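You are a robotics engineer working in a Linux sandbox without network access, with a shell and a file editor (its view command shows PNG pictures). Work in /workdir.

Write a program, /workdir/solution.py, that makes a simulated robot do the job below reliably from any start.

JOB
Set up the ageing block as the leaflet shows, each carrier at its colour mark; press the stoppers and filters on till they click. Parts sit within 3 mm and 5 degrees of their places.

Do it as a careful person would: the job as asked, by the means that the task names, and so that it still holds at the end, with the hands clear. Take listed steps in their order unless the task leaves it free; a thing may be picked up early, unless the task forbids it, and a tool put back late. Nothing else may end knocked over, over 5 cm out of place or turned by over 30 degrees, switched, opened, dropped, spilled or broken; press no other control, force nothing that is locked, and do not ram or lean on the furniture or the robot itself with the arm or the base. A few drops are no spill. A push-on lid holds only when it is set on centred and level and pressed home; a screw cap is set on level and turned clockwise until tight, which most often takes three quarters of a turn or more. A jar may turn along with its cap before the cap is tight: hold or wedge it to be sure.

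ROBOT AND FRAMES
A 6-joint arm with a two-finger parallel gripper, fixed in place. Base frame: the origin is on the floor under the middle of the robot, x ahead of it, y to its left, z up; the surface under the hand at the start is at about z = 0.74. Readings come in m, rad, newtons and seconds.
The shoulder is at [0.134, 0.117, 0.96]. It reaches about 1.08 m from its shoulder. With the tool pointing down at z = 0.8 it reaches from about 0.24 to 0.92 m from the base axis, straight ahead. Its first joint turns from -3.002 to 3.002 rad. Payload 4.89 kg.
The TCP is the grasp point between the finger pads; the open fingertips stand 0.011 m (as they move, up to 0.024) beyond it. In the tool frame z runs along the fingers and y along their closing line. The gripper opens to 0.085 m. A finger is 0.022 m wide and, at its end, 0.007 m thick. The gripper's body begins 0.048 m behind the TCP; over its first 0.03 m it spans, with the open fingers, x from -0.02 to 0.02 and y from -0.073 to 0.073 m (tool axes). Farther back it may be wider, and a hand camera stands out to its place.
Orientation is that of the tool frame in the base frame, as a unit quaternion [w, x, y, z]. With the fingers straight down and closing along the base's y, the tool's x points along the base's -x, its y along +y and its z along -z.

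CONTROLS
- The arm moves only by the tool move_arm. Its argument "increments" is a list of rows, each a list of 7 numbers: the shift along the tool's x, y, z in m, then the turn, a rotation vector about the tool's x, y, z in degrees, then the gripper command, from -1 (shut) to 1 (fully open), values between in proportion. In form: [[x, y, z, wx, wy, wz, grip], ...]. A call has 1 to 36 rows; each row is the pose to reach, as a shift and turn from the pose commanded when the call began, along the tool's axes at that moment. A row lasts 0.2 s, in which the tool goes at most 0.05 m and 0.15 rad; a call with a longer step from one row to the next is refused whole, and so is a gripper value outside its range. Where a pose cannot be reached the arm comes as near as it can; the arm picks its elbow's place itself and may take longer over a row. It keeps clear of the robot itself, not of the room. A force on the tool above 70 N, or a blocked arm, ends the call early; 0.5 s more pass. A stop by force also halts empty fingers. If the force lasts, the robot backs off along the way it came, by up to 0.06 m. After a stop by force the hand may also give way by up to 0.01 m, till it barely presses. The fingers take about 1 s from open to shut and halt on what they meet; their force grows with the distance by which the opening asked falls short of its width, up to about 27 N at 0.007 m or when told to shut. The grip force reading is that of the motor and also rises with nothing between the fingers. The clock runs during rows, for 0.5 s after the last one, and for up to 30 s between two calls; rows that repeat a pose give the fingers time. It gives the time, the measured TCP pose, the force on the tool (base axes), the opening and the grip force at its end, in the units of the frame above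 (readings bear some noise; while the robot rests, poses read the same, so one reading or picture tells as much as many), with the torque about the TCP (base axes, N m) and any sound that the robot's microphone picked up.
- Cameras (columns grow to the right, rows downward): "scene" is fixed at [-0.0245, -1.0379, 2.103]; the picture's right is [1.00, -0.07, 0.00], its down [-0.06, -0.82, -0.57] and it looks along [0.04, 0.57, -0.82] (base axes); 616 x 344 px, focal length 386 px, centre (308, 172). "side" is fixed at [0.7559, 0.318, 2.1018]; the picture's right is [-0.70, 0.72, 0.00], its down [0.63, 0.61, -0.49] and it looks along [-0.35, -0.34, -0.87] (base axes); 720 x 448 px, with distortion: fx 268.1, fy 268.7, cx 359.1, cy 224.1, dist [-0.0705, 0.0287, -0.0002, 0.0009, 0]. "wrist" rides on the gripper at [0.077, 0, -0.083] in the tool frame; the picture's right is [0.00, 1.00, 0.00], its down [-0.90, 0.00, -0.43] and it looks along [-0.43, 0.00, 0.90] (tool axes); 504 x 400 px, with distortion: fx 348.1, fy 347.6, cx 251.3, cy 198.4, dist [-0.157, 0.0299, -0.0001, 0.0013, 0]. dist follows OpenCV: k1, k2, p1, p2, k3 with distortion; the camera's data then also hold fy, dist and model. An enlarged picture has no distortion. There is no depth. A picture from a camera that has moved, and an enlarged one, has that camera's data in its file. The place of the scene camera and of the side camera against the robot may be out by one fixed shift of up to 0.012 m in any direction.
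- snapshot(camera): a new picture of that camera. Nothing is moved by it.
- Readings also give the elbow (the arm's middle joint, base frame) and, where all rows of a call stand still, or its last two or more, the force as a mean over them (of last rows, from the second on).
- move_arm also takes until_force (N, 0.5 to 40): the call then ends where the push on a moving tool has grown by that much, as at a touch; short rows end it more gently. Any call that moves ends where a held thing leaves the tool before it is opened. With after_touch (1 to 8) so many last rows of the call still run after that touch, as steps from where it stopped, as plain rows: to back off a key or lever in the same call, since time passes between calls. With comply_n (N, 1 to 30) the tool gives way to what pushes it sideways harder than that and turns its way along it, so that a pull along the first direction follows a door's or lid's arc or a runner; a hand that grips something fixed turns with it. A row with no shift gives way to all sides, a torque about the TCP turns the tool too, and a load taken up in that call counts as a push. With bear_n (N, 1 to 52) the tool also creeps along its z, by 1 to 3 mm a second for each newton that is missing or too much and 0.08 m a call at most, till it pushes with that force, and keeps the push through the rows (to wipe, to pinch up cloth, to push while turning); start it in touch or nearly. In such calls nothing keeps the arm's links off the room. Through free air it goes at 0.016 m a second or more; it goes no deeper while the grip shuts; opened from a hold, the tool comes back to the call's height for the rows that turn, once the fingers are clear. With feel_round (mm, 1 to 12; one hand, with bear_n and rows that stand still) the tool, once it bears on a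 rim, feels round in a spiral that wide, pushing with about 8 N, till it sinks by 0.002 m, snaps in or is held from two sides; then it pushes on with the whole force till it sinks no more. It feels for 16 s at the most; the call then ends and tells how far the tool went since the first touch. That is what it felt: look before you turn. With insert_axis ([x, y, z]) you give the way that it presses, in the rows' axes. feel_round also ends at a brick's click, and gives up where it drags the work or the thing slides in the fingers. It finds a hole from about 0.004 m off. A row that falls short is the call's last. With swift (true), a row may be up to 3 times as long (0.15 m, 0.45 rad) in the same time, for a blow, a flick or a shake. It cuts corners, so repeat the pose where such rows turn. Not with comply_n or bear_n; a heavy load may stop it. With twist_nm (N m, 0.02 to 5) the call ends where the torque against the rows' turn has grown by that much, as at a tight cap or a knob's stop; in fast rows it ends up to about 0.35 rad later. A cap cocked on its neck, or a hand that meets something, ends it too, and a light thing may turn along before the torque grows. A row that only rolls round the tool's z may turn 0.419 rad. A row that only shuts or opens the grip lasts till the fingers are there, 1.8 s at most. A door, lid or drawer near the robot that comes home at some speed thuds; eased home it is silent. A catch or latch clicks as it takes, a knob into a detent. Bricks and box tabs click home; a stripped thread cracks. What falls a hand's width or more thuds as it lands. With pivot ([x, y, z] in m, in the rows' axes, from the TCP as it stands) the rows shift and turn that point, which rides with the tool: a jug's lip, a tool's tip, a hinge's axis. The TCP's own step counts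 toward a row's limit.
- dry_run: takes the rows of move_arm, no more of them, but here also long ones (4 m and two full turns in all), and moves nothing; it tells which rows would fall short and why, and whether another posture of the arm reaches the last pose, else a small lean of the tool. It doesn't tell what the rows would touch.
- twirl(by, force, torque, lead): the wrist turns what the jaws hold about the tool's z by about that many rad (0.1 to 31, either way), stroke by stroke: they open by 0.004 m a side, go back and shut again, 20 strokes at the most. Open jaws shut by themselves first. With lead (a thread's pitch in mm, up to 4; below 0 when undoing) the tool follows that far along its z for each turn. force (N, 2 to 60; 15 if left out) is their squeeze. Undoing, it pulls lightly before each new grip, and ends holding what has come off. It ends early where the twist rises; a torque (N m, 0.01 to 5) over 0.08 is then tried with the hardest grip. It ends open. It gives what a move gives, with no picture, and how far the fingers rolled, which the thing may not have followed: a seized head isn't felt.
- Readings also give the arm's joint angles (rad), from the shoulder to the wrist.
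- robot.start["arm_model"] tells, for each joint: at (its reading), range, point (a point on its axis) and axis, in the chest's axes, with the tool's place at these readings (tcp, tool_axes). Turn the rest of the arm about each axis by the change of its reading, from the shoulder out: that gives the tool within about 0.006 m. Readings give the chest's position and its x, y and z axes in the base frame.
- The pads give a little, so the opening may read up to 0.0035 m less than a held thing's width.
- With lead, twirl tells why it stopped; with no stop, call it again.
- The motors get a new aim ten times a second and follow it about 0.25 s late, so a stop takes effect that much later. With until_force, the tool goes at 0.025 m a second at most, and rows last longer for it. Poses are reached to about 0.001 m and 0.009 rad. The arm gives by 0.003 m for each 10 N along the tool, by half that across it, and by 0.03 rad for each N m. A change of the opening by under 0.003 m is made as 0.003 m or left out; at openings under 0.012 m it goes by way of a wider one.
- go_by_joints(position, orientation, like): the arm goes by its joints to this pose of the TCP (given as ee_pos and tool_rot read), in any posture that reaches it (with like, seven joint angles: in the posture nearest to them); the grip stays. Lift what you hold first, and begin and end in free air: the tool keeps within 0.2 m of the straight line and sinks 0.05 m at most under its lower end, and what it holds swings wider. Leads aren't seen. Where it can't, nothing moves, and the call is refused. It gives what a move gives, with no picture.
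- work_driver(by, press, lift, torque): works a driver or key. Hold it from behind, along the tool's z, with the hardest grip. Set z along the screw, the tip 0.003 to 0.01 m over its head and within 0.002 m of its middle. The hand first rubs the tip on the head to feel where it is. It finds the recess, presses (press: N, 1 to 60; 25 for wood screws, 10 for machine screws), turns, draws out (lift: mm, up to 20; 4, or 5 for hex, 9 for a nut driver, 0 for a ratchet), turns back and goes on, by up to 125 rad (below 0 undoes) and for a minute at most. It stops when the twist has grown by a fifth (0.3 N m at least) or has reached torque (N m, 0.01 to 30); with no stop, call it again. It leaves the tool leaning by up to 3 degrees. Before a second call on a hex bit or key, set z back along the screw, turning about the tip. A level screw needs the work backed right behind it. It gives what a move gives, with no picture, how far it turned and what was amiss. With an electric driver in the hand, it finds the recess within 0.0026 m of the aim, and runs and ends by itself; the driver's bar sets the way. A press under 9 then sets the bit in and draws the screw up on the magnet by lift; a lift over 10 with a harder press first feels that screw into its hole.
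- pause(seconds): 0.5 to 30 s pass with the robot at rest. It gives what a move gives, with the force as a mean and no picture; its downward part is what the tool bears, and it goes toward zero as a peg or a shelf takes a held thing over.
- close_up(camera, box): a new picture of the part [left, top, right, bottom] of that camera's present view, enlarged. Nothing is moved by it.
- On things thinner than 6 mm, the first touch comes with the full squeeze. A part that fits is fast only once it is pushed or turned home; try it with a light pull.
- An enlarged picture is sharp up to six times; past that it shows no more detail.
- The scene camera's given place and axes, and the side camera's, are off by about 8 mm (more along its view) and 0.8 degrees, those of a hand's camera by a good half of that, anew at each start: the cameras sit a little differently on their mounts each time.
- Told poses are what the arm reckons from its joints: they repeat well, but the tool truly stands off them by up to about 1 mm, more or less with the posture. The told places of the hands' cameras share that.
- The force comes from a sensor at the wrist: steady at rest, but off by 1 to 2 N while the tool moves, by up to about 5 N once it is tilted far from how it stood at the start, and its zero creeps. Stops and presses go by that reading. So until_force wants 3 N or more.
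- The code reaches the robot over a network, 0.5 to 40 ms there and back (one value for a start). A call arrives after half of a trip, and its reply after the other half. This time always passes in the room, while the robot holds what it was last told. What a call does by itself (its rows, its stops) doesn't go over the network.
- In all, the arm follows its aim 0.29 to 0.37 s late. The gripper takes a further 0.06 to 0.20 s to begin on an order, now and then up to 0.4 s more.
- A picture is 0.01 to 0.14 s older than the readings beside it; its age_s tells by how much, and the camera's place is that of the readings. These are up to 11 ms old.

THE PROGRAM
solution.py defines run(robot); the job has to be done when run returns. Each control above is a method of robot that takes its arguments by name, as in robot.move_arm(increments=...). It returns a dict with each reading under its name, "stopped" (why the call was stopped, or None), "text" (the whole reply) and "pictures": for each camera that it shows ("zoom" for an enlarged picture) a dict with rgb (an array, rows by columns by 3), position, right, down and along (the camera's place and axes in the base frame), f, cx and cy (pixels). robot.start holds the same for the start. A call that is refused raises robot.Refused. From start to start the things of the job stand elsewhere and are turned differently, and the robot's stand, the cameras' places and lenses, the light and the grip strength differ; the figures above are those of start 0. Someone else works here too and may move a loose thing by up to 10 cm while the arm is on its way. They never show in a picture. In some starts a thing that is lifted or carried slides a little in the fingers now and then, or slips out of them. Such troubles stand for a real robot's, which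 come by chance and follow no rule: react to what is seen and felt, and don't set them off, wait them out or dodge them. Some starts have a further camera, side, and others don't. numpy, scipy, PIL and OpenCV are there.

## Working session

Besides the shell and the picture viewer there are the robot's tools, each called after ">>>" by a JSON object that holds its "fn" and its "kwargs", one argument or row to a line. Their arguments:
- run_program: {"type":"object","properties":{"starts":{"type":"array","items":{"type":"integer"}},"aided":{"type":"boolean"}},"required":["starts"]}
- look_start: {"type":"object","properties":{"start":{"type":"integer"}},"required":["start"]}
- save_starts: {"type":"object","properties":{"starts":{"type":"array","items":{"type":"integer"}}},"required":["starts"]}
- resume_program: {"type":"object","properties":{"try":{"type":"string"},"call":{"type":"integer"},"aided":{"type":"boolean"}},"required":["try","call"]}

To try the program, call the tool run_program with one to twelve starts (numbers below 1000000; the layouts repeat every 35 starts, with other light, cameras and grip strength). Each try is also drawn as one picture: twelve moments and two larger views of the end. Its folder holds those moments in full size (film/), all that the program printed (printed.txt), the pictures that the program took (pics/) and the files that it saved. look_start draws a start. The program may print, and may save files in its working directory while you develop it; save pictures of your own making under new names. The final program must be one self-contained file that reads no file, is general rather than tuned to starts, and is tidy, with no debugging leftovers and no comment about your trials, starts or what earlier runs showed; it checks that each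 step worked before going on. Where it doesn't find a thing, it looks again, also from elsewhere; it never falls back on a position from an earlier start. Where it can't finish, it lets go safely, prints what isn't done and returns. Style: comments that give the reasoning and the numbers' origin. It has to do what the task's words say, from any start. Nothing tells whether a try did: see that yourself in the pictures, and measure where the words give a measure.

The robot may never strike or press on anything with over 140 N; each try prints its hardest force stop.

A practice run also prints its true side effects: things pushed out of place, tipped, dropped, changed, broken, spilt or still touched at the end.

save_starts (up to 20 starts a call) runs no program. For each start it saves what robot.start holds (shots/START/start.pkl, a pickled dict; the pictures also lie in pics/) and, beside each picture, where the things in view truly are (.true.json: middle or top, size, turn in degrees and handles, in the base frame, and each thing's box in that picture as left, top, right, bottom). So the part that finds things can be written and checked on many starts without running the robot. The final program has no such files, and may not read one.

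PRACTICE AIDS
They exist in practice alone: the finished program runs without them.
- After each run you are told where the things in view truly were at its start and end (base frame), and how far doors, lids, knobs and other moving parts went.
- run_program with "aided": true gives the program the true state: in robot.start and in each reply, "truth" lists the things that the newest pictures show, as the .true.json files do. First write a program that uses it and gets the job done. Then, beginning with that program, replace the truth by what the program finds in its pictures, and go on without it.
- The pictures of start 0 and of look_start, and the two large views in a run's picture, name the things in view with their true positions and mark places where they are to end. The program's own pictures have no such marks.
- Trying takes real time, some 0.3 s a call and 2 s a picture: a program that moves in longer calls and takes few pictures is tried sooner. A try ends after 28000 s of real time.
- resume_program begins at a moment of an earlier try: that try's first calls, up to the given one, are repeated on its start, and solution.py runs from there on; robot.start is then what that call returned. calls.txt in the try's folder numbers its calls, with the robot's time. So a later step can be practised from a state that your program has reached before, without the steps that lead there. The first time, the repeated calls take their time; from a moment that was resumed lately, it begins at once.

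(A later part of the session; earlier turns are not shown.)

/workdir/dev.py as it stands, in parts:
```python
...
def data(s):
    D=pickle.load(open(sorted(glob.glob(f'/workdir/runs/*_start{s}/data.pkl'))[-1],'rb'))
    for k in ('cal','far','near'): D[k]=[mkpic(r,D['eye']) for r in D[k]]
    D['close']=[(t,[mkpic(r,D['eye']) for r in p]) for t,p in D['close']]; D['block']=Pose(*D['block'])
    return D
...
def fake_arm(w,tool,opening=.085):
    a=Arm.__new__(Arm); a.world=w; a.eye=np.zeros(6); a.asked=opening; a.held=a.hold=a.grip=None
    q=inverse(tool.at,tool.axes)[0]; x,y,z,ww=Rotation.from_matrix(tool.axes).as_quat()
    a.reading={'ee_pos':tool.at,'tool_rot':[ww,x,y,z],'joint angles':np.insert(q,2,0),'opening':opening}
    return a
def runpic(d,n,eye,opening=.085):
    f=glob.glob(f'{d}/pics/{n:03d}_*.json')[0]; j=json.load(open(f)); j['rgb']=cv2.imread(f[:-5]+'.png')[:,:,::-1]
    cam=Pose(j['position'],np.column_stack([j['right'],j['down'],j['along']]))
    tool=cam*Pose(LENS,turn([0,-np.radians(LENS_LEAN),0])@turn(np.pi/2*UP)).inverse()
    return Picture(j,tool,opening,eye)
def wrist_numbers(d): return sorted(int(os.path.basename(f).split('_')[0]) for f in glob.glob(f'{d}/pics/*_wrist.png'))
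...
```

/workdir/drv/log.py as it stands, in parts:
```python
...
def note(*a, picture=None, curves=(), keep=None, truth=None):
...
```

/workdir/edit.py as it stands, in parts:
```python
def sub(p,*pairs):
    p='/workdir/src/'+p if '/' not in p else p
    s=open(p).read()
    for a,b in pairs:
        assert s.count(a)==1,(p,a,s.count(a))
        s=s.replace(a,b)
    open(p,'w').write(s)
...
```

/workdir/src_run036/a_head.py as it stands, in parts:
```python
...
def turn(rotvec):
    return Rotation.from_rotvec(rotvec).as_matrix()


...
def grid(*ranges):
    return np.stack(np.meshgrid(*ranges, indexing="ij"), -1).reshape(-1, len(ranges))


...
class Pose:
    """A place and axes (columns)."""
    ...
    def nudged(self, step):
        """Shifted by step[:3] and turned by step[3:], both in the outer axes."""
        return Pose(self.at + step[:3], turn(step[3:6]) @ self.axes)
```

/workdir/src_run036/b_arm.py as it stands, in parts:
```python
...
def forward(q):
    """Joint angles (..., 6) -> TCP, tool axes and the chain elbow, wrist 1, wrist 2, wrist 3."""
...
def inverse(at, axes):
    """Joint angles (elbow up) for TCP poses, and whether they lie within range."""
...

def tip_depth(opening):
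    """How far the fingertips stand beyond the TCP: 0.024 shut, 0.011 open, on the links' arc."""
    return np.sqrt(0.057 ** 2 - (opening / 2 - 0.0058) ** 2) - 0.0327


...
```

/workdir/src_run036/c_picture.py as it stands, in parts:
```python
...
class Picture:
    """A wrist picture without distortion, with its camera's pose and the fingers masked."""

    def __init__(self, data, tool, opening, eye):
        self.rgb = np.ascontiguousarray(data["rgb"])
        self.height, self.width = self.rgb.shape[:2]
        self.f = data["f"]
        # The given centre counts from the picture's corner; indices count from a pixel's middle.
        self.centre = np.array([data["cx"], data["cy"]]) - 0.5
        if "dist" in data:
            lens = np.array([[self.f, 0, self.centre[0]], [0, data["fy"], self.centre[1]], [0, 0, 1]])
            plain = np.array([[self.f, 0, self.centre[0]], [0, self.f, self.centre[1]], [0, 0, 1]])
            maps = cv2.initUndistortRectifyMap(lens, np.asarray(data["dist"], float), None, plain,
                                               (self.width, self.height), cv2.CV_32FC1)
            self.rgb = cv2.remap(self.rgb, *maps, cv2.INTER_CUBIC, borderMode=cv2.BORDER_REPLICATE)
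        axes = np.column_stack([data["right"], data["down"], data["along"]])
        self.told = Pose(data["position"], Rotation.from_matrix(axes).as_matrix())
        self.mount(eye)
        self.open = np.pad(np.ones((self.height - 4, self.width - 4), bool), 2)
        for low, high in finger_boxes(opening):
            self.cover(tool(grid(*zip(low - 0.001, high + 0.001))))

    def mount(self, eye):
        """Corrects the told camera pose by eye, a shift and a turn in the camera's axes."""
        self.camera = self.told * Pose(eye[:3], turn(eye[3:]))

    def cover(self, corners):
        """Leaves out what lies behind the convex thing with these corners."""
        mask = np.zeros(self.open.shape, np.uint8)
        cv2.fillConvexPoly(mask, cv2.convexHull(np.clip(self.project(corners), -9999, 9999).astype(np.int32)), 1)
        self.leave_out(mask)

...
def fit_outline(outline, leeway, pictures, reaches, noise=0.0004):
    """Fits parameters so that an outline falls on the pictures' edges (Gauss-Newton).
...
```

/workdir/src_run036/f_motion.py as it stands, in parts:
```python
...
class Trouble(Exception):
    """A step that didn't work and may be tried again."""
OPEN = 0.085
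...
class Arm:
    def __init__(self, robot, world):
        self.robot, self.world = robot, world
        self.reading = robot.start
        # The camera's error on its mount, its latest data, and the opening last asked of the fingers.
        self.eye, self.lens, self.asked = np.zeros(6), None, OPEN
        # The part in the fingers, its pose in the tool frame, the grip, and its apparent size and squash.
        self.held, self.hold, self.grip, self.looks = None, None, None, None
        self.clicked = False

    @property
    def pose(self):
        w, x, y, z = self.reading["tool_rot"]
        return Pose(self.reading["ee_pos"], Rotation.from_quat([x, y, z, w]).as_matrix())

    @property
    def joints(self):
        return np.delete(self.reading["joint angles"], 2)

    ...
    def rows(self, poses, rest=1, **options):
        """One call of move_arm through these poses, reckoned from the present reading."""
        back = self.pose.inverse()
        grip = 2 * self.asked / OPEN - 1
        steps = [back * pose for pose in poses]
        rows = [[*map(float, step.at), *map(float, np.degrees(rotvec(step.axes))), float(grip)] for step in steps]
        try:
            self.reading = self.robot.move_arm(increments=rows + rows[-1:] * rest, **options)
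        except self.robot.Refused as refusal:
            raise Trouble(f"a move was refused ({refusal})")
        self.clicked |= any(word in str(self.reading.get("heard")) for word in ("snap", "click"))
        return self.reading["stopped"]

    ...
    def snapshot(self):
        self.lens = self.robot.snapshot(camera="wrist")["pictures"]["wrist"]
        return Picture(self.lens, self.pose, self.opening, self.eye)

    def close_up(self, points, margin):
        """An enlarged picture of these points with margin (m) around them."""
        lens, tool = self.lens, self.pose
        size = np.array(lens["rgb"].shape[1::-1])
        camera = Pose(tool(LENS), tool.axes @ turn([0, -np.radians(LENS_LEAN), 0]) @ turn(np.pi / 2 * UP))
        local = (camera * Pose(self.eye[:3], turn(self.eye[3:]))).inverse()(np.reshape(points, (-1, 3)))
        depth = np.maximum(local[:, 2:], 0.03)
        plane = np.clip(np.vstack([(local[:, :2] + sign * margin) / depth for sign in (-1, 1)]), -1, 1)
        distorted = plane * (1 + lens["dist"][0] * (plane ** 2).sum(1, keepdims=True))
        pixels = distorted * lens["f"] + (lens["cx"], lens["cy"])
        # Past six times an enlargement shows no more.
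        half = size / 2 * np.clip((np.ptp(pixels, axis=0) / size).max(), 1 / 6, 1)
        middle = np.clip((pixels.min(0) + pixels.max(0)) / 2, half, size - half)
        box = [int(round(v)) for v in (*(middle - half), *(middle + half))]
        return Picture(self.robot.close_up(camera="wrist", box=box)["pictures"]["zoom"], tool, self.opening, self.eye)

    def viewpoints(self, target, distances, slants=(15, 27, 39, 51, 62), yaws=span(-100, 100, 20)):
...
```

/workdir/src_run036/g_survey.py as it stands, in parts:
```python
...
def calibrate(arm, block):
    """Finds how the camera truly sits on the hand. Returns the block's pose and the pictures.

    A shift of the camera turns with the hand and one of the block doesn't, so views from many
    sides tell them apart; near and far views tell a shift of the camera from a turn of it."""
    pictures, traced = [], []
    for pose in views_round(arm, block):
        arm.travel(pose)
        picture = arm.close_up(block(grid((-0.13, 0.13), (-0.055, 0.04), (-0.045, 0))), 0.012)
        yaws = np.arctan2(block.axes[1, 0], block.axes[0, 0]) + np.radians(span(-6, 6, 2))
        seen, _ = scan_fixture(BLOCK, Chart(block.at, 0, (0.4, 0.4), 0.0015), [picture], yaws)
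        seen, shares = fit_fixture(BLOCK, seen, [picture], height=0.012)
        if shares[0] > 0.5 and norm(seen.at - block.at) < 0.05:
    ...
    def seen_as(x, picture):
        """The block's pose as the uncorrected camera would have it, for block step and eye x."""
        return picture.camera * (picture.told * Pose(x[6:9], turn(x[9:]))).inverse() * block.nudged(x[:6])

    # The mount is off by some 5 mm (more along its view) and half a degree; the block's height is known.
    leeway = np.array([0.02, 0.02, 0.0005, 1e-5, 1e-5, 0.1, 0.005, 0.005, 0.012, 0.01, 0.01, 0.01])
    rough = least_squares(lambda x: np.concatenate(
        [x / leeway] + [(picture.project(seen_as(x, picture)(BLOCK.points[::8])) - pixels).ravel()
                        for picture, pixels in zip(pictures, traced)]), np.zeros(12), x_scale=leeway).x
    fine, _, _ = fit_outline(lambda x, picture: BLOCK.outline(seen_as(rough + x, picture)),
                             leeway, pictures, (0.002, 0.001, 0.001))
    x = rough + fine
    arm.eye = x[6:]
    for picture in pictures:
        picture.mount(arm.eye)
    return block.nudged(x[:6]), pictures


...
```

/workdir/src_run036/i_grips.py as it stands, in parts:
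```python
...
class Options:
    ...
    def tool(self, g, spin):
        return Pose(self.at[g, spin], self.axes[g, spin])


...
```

```bash
cd /workdir && cat src/l_job.py; python3 summ.py 036 53 | grep -v doubtful | head -70
```

```text
# ---------------------------------------------------------------- the job

def candidates(world, kind, socket):
    """The loose parts that may go into this socket; a carrier has to have the hue of its mark."""
    parts = [part for part in world.loose() if part.kind is kind]
    # Hues are unit vectors: 0.7 allows 45 degrees, and the marks' hues lie at least 70 apart.
    return [part for part in parts if kind is not CARRIER or part.hue @ socket.hue > 0.7]


def in_the_way(world, kind, seat):
    """The loose parts that lie where a part has to pass on its way to the seat."""
    way = seat(np.outer(span(-kind.half, kind.half + kind.sink, 0.005), UP))
    way = way[way[:, 2] > BLOCK.top - 0.005]
    return [part for part in world.loose() if part.gaps(way).min() < kind.radius]


def lift_for(world, part):
    """How far a part has to be lifted to be free: further if it is in a hole of the block."""
    local = world.fixtures[BLOCK].inverse()(part.pose.at)
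    in_hole = np.hypot(local[0] - BLOCK.holes[:, 0], local[1]).min() < 0.012
    return max(0.05, in_hole * (part.kind.seat + part.kind.sink + HOVER - local[2]))


def plan_aside(world, part, away_from=None):
    """The cheapest way to take a part to a free place."""
    start, best = Options(world, part, part.pose, 0.05), Plan(np.inf)
    for halt in halts(world, part, 180, away_from):
        plan = plan_move(start, Options(world, part, halt, 0.05), False, best.cost)
        best = plan if plan.grip else best
    return best


def neighbours_in_the_way(world, part, seat):
    """The fewest loose parts near this one without which it could be seated."""
    near = [other for other in world.loose() if other is not part and norm(other.pose.at - part.pose.at) < 0.25]
    if not (near and plan_seating(world, part, seat, near).grip):
        return []
    for other in sorted(near, key=lambda other: -norm(other.pose.at - part.pose.at)):
        rest = [one for one in near if one is not other]
        if rest and plan_seating(world, part, seat, rest).grip:
            near = rest
    return near


def plan_step(world, part, seat):
    """Which part to move and how, to get this part toward its seat (with seat None: out of the way).

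    One that can't be seated from where it is goes to a roomier place, or its neighbours do. Failing
    that, the fingers open less; and since the clutter's outline is generous, at last the hand may
    brush it. It comes in by feel."""
    for brush, gape in ((0.0, GAPE), (0.0, GAPE / 2), (0.008, GAPE / 2), (0.016, GAPE / 2)):
        world.brush, world.gape = brush, gape
        plan = plan_seating(world, part, seat) if seat else Plan(np.inf)
        moved, plan = part, plan if plan.grip else plan_aside(world, part)
        for other in neighbours_in_the_way(world, part, seat) if seat and not plan.grip else ():
            if not plan.grip:
                moved, plan = other, plan_aside(world, other, part.pose.at)
        if plan.grip:
            break
    world.brush, world.gape = 0.0, GAPE
    if not plan.grip:
        raise Trouble(f"there is no way to get hold of the {part}")
    return moved, plan


def advance(arm, kind, socket):
    """One move toward filling a socket with a part of this kind; tells whether one now sits there."""
    world = arm.world
    seat = socket.seat(world.fixtures[BLOCK], kind)
    parts = candidates(world, kind, socket)
    if not parts:
        raise Trouble(f"no {kind.name} for it is to be seen")
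    # What lies over the socket goes first; then the easiest part, which makes room for the others.
    first = in_the_way(world, kind, seat) or parts
    part = min(first, key=lambda part: plan_seating(world, part, seat).cost) if len(first) > 1 else first[0]
    if not inspect(arm, part):
        look_round(arm)
        return False
    part, plan = plan_step(world, part, seat if part in parts else None)
    note("plan", part, plan.cost, plan.seating, plan.grip.seating_cost, angle(plan.pick.axis, -UP), angle(plan.drop.axis, -UP))
    take(arm, part, plan, lift_for(world, part))
    if not plan.seating:
        set_down(arm, plan.drop)
        if not inspect(arm, part):
            look_round(arm)
        return False
    seat_held(arm, socket)
    # What has clicked stays in any case: pulling at it would draw out what it sits on.
    if kind.clicks or sits(arm, part, socket):
        part.placed, socket.parts[kind] = True, part
    if kind.clicks and not sits(arm, part, socket):
        print(f"the {part} in {socket.name} has clicked, but isn't seen to sit squarely")
    return part.placed


def hand_up(arm):
    arm.line(Pose(*forward(arm.raised(arm.pose, CRUISE))[:2]), until_force=15)


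def recover(arm):
    """After a step went wrong: sets down what is still held and brings the hand up."""
    for _ in range(2):
        try:
            if holding(arm):
                put_aside(arm)
        except Trouble:
            hand_up(arm)
    if holding(arm):
        # With no way to a free place, it is lowered where it is till it touches.
        lower(arm, arm.pose.shifted((BENCH - arm.pose.at[2]) * UP), 0)
        release(arm)
    arm.held = None
    hand_up(arm)


def fill(arm, kind, socket):
    """Tries till a part of this kind sits in the socket; tells whether it does."""
    troubles = 0
    for _ in range(12):
        try:
            if kind in socket.parts or advance(arm, kind, socket):
                # Whatever goes onto a carrier may have turned it.
                if CARRIER in socket.parts and not true_up(arm, socket):
                    print(f"the carrier in {socket.name} may not face the front squarely")
                return True
        except Trouble as trouble:
            print(f"{kind.name} for {socket.name}: {trouble}")
            try:
                recover(arm)
                if troubles >= 4:
                    break
                # A lost part may lie anywhere; and at a second mishap the map itself may be at fault.
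                if troubles or any(part.pose is None for part in arm.world.parts):
                    look_round(arm, troubles)
            except Trouble as trouble:
                print(f"while starting afresh: {trouble}")
            troubles += 1
    return kind in socket.parts


def take_stock(arm, bores):
    """Finds the block, calibrates the camera on it, finds the parts and reads the marks."""
    world = arm.world
    world.move_block(find_block(arm))
    # Till the camera is calibrated, a first survey only serves to keep the arm off tall things.
    world.cloud = stereo_cloud(survey(arm, bearing(world.fixtures[BLOCK].at)))
    map_clutter(world)
    block, pictures = calibrate(arm, world.fixtures[BLOCK])
    world.move_block(block)
    pictures += look_round(arm)
    for bore in bores:
        # The marks are on the front of the block's base, in line with the bores.
        mark = grid(bore.x + span(-0.008, 0.008, 0.004), (-0.046, -0.043, -0.040), (-0.045,))
        bore.hue = hue(world, pictures, world.fixtures[BLOCK](mark))


def work_through(arm, steps):
    """Takes the steps in their order; one that fails holds up only those that build on it."""
    held_up = []
    for kind, socket in steps:
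        if socket not in held_up and not fill(arm, kind, socket):
            held_up.append(socket)


def run(robot):
    arm = Arm(robot, World())
    home = arm.pose
    names = "bore 1", "bore 2", "bore 3", "the small hole"
    *bores, hole = [Socket(name, x) for name, x in zip(names, BLOCK.holes[:, 0])]
    # The leaflet's order.
    steps = [(THERMOMETER, hole)] + [(kind, bore) for kind in (TUBE, CARRIER, STOPPER, FILTER) for bore in bores]
    arm.world.parts = [Part(kind) for kind, _ in steps]
    # What is left after one round gets a second, since the bench is clearer by then.
    for _ in range(2):
        try:
            if bores[0].hue is None:
                take_stock(arm, bores)
            work_through(arm, steps)
            recover(arm)
            arm.travel(home)
        except Trouble as trouble:
            print(f"interrupted: {trouble}")
        steps = [(kind, socket) for kind, socket in steps if kind not in socket.parts]
        if not steps:
            print("All is set up.")
            return
    print("Not done: " + ", ".join(f"{kind.name} in {socket.name}" for kind, socket in steps))
== runs/036_start53
  186 inspect stopper 0.7381 [ 0.881 -0.028 0.756] 70.13 0.002676 
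  306 sits thermometer [0.954 0.895] [ 0.663 1.099 -0.46 ] 2.544 [n005] 
  632 TROUBLE the fingers didn't get hold of the stopper 
  703 inspect stopper 0.04607 [ 0.643 -0.001 0.756] 62.75 0.01927 
  783 held stopper 0.7484 [0.446 1.603 0.627] [-0.088 0.067 0.024] first 0.7484 other 0.775 [n049] 
  822 inspect stopper 0.775 [ 0.881 -0.028 0.756] 70.76 0.0005755 
  822 plan stopper 5.817 True 2.25 12.73 60 
  843 held stopper 0.6425 [ 3.289 -0.725 -5.07 ] [-0.009 1.642 -0.023] first 0.5648 other 0.6425 [n056] 
  855 held stopper 0.4271 [-0.398 -0.233 0.434] [ -0.512 -12.304 -0.215] first 0.3093 other 0.4271 [n059] 
  863 held stopper 0.4418 [ 0.175 1.132 -0.096] [ 0. 0.947 -0.005] first 0.4418 other 0.4366 [n060] 
  863 target 0.4431 [-1.13 1.378 0. ] [-0.383 1.388] [n061] 
  872 held stopper 0.4489 [ 2.927 0.485 -3.469] [ 0.01 -0.248 -0.01 ] first 0.3835 other 0.4489 [n062] 
  877 held stopper 0.487 [-2.632 -0.449 -1.925] [0.073 9.071 0.078] first 0.4112 other 0.487 [n063] 
  877 target 0.8122 [-3.31 1.796 0. ] [-2.562 1.807] [n064] 
  886 held stopper 0.4518 [0.001 0.387 0.107] [ 0.01 -0.121 -0.026] first 0.4518 other 0.4371 [n065] 
  893 TROUBLE the stopper doesn't go home 
  903 set down stopper [ 0.295 0.073 -12.193] None 
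  twists 0.9 0.7 1.3 1.4 0.4 13.9 1.7 1.7 0.6 1.9 real 943 MB [381.0]
```

```bash
cd /workdir && cat > e.py <<'EOF'
from edit import *
sub('b_arm.py',('''def tip_depth(opening):''','''def strayed(tool, zeros):
    """Where the hand is when it reads this pose, if its joints stand off their readings by zeros (rad)."""
    q = inverse(tool.at, tool.axes)[0]
    return Pose(*forward(q + zeros)[:2]) * Pose(*forward(q)[:2]).inverse() * tool


def tip_depth(opening):'''))
sub('c_picture.py',
('def __init__(self, data, tool, opening, eye):','def __init__(self, data, tool, opening, errors):'),
('''        self.told = Pose(data["position"], Rotation.from_matrix(axes).as_matrix())
        self.mount(eye)
''','''        self.tool, self.told = tool, Pose(data["position"], Rotation.from_matrix(axes).as_matrix())
        self.camera = self.corrected(errors)
'''),
('self.cover(tool(grid(*zip(low - 0.001, high + 0.001))))','self.cover(strayed(tool, errors[6:])(grid(*zip(low - 0.001, high + 0.001))))'),
('''    def mount(self, eye):
        """Corrects the told camera pose by eye, a shift and a turn in the camera's axes."""
        self.camera = self.told * Pose(eye[:3], turn(eye[3:]))
''','''    def corrected(self, errors):
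        """The camera's pose for these errors: its shift and turn on the mount, then the joints' zeros."""
        return strayed(self.tool, errors[6:]) * self.tool.inverse() * self.told * Pose(errors[:3], turn(errors[3:6]))
'''))
sub('f_motion.py',
('''        # The camera's error on its mount, its latest data, and the opening last asked of the fingers.
        self.eye, self.lens, self.asked = np.zeros(6), None, OPEN
''','''        # The camera's shift and turn on its mount, then how far each joint stands off its reading.
        self.errors = np.zeros(12)
        # The camera's latest data, and the opening last asked of the fingers.
        self.lens, self.asked = None, OPEN
'''),
('''    def pose(self):
        w, x, y, z = self.reading["tool_rot"]
        return Pose(self.reading["ee_pos"], Rotation.from_quat([x, y, z, w]).as_matrix())
''','''    def told(self):
        w, x, y, z = self.reading["tool_rot"]
        return Pose(self.reading["ee_pos"], Rotation.from_quat([x, y, z, w]).as_matrix())

    @property
    def pose(self):
        return strayed(self.told, self.errors[6:])
'''),
('''        back = self.pose.inverse()
        grip = 2 * self.asked / OPEN - 1
        steps = [back * pose for pose in poses]
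''','''        start, *aims = [strayed(pose, -self.errors[6:]) for pose in (self.pose, *poses)]
        grip = 2 * self.asked / OPEN - 1
        steps = [start.inverse() * aim for aim in aims]
'''),
('return Picture(self.lens, self.pose, self.opening, self.eye)','return Picture(self.lens, self.told, self.opening, self.errors)'),
('Pose(self.eye[:3], turn(self.eye[3:]))','Pose(self.errors[:3], turn(self.errors[3:6]))'),
('''        return Picture(self.robot.close_up(camera="wrist", box=box)["pictures"]["zoom"], tool, self.opening, self.eye)
''','''        zoom = self.robot.close_up(camera="wrist", box=box)["pictures"]["zoom"]
        return Picture(zoom, self.told, self.opening, self.errors)
'''))
sub('g_survey.py',
('''    """Finds how the camera truly sits on the hand. Returns the block's pose and the pictures.

    A shift of the camera turns with the hand and one of the block doesn't, so views from many
    sides tell them apart; near and far views tell a shift of the camera from a turn of it."""''',
'''    """Finds the errors of the camera's mount and of the joints. Returns the block's pose and the pictures.

    An error of the mount turns with the hand, while one of a joint or of the block doesn't, so views
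    from many sides tell them apart; near and far views tell a shift from a turn."""'''),
('''        """The block's pose as the uncorrected camera would have it, for block step and eye x."""
        return picture.camera * (picture.told * Pose(x[6:9], turn(x[9:]))).inverse() * block.nudged(x[:6])

    # The mount is off by some 5 mm (more along its view) and half a degree; the block's height is known.
    leeway = np.array([0.02, 0.02, 0.0005, 1e-5, 1e-5, 0.1, 0.005, 0.005, 0.012, 0.01, 0.01, 0.01])
''','''        """The block's pose as the picture would have it, for a step of the block and the errors in x."""
        return picture.camera * picture.corrected(x[6:]).inverse() * block.nudged(x[:6])

    # The block's height is known. The mount is off by some 5 mm (more along its view) and half a degree,
    # and each joint by what moves the tool 1 mm; the first and last turn bench and hand as wholes.
    leeway = np.array([0.02, 0.02, 0.0005, 1e-5, 1e-5, 0.1, 0.005, 0.005, 0.012, 0.01, 0.01, 0.01,
                       1e-5, 0.0015, 0.002, 0.004, 0.004, 1e-5])
'''),
('np.zeros(12), x_scale=leeway).x','0 * leeway, x_scale=leeway).x'),
('''    fine, _, _ = fit_outline(lambda x, picture: BLOCK''','''    fine, _, shares = fit_outline(lambda x, picture: BLOCK'''),
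('''                             leeway, pictures, (0.002, 0.001, 0.001))
''','''                                  leeway, pictures, (0.002, 0.001, 0.001))
    note("calibration", (rough + fine)[6:] * 1000, shares)
    if np.median(shares) < 0.5:
        raise Trouble("the views of the block don't agree")
'''),
('''    arm.eye = x[6:]
    for picture in pictures:
        picture.mount(arm.eye)
''','''    arm.errors = x[6:]
    for picture in pictures:
        picture.camera = picture.corrected(arm.errors)
'''))
EOF
python3 e.py && grep -n "eye" src/*.py drv/log.py; sed -i 's/a.eye=np.zeros(6)/a.errors=np.zeros(12)/; s/return Picture(j,tool,opening,eye)/return Picture(j,tool,opening,np.r_[eye,np.zeros(12-len(eye))])/; s/r\[.opening.\],eye)$/r["opening"],np.r_[eye,np.zeros(6)])/' dev.py; ./build.sh drv/log.py; awk 'length>120' src/*.py | grep -v "note("; cat drv/log.py | head -50; sed -n 160,200p src/g_survey.py
```

```text
src/d_shapes.py:75:        eye = pose.inverse()(camera)
src/d_shapes.py:76:        toward, far = np.arctan2(eye[1], eye[0]), np.hypot(eye[0], eye[1])
src/d_shapes.py:82:            out = level(toward + sign * np.arccos(np.clip((r + slope * (eye[2] - z)) / max(far, 1e-6), -1, 1)))
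src/d_shapes.py:85:            curves.append(self.plates.edges(eye))
src/d_shapes.py:87:        seen = ~self.hides(points, eye)
src/d_shapes.py:89:            seen &= ~self.plates.hides(points, eye)
src/d_shapes.py:92:            seen |= (np.abs(points[:, 2]) > self.half - 0.001) | (unit(eye - self.half * UP)[2] > 0.6)
src/d_shapes.py:94:        seen &= np.abs((unit(eye - points) * tangents).sum(1)) < 0.985
src/d_shapes.py:99:        eye = pose.inverse()(camera)
src/d_shapes.py:100:        beside = ~self.hides(self.outer + 0.2 * unit(self.outer - eye), eye, -0.0025)
src/d_shapes.py:103:    def hides(self, points, eye, inset=0.0003):
src/d_shapes.py:104:        """Whether the lines from points to eye (both in the part's frame) pass through the part."""
src/d_shapes.py:105:        way = eye - points
src/d_shapes.py:133:    def edges(self, eye):
src/d_shapes.py:135:        way, across = eye - self.points, np.array([0, 1.0, 0])
src/d_shapes.py:139:    def hides(self, points, eye):
src/d_shapes.py:140:        way, hidden = eye - points, np.zeros(len(points), bool)
src/i_grips.py:124:def plan_move(start, goal, seating, limit=np.inf, keyed=False):
src/i_grips.py:125:    """The cheapest pair of options with one grip. A keyed part may only end half a turn on."""
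src/i_grips.py:128:    barred = np.where(keyed & (np.abs(np.sin(SPINS[:, None] - SPINS)) > 0.01), np.inf, 0)
src/i_grips.py:179:    keyed = part.kind is CARRIER
src/i_grips.py:180:    best = plan_move(start, end, True, keyed=keyed)
src/i_grips.py:187:            then = plan_move(between, end, True, best.cost - detour - first.cost / 2, keyed)
src/j_find.py:140:    steps = [Pose(0.004 * way @ pose.axes, np.eye(3)) for way in (0 * UP, pose.axis, -pose.axis, UP, -UP)]
src/k_hands.py:140:def placing(arm, goal, rise, keyed=False):
src/k_hands.py:145:    costs[keyed & (np.abs(np.sin(SPINS)) > 0.01)] = np.inf
src/k_hands.py:394:        back = Pose(part.pose.at, turn(-off * UP)) * Pose(-part.pose.at, np.eye(3))


import os, time, sys
_LOG = open("log.txt", "w"); _N = [0]; _R = [None]; _T0 = time.time()
np.set_printoptions(precision=3, suppress=True, linewidth=200)
import pickle
def note(*a, picture=None, curves=(), keep=None, truth=None):
    tag = ""
    if keep is not None:
        pickle.dump(dict(rgb=picture.rgb, f=picture.f, centre=picture.centre, cam=(picture.camera.at, picture.camera.axes), open=np.packbits(picture.open),
                         tool=(keep.pose.at, keep.pose.axes), hold=(keep.hold.at, keep.hold.axes), opening=keep.opening, width=keep.grip.width, kind=keep.held.kind.name), open(f"n{_N[0] + 1:03d}.pkl", "wb"))
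    if truth is not None and "truth" in _R[0].robot.start:
        T = [t for t in _R[0].robot.snapshot(camera="wrist")["truth"] if t["name"] == "specimen carrier" and norm(np.array(t["centre"]) - truth.at) < 0.02]
        a += ("TRUE", [round((t["yaw"] - np.degrees(np.arctan2(truth.axes[1, 0], truth.axes[0, 0])) + 90) % 180 - 90, 1) for t in T])
    if picture is not None:
        _N[0] += 1; tag = f"[n{_N[0]:03d}]"
        im = picture.rgb[:, :, ::-1].copy(); im[~picture.open] = im[~picture.open] * 0.7
        for p, _, seen in curves:
            for u in picture.project(p[seen]):
                if np.abs(u).max() < 3000: cv2.circle(im, (int(u[0] * 8), int(u[1] * 8)), 8, (0, 0, 255), -1, cv2.LINE_AA, 3)
        cv2.putText(im, f"{tag} {a[0]}", (3, 16), 0, .55, (0, 255, 255)); cv2.imwrite(f"n{_N[0]:03d}.jpg", im)
    print(f"{_R[0].reading['time']:.0f}", *[f"{v:.4g}" if isinstance(v, (float, np.floating)) else v for v in a], tag, file=_LOG, flush=True)
_init = Arm.__init__
def _arm(s, *a): _init(s, *a); _R[0] = s
Arm.__init__ = _arm
_rows = Arm.rows
def _logged(s, poses, rest=1, **o):
    r = _rows(s, poses, rest, **o)
    if s.reading.get("heard") or (r and "until_force" not in o): note("!!", s.reading.get("heard"), r, s.pose.at, s.opening)
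    return r
Arm.rows = _logged
_ti = Trouble.__init__
def _trouble(s, m): _ti(s, m); note("TROUBLE", m)
Trouble.__init__ = _trouble
_run = run
def run(robot):
    _run(robot); import resource; note("end", time.time() - _T0, resource.getrusage(0).ru_maxrss // 1024)

def calibrate(arm, block):
    """Finds the errors of the camera's mount and of the joints. Returns the block's pose and the pictures.

    An error of the mount turns with the hand, while one of a joint or of the block doesn't, so views
    from many sides tell them apart; near and far views tell a shift from a turn."""
    pictures, traced = [], []
    for pose in views_round(arm, block):
        arm.travel(pose)
        picture = arm.close_up(block(grid((-0.13, 0.13), (-0.055, 0.04), (-0.045, 0))), 0.012)
        yaws = np.arctan2(block.axes[1, 0], block.axes[0, 0]) + np.radians(span(-6, 6, 2))
        seen, _ = scan_fixture(BLOCK, Chart(block.at, 0, (0.4, 0.4), 0.0015), [picture], yaws)
        seen, shares = fit_fixture(BLOCK, seen, [picture], height=0.012)
        if shares[0] > 0.5 and norm(seen.at - block.at) < 0.05:
            pictures.append(picture), traced.append(picture.project(seen(BLOCK.points[::8])))
    if len(pictures) < 4:
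        raise Trouble("the block can't be made out from near by")

    def seen_as(x, picture):
        """The block's pose as the picture would have it, for a step of the block and the errors in x."""
        return picture.camera * picture.corrected(x[6:]).inverse() * block.nudged(x[:6])

    # The block's height is known. The mount is off by some 5 mm (more along its view) and half a degree,
    # and each joint by what moves the tool 1 mm; the first and last turn bench and hand as wholes.
    leeway = np.array([0.02, 0.02, 0.0005, 1e-5, 1e-5, 0.1, 0.005, 0.005, 0.012, 0.01, 0.01, 0.01,
                       1e-5, 0.0015, 0.002, 0.004, 0.004, 1e-5])
    rough = least_squares(lambda x: np.concatenate(
        [x / leeway] + [(picture.project(seen_as(x, picture)(BLOCK.points[::8])) - pixels).ravel()
                        for picture, pixels in zip(pictures, traced)]), 0 * leeway, x_scale=leeway).x
    fine, _, shares = fit_outline(lambda x, picture: BLOCK.outline(seen_as(rough + x, picture)),
                                  leeway, pictures, (0.002, 0.001, 0.001))
    note("calibration", (rough + fine)[6:] * 1000, shares)
    if np.median(shares) < 0.5:
        raise Trouble("the views of the block don't agree")
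    x = rough + fine
    arm.errors = x[6:]
    for picture in pictures:
        picture.camera = picture.corrected(arm.errors)
    return block.nudged(x[:6]), pictures
```

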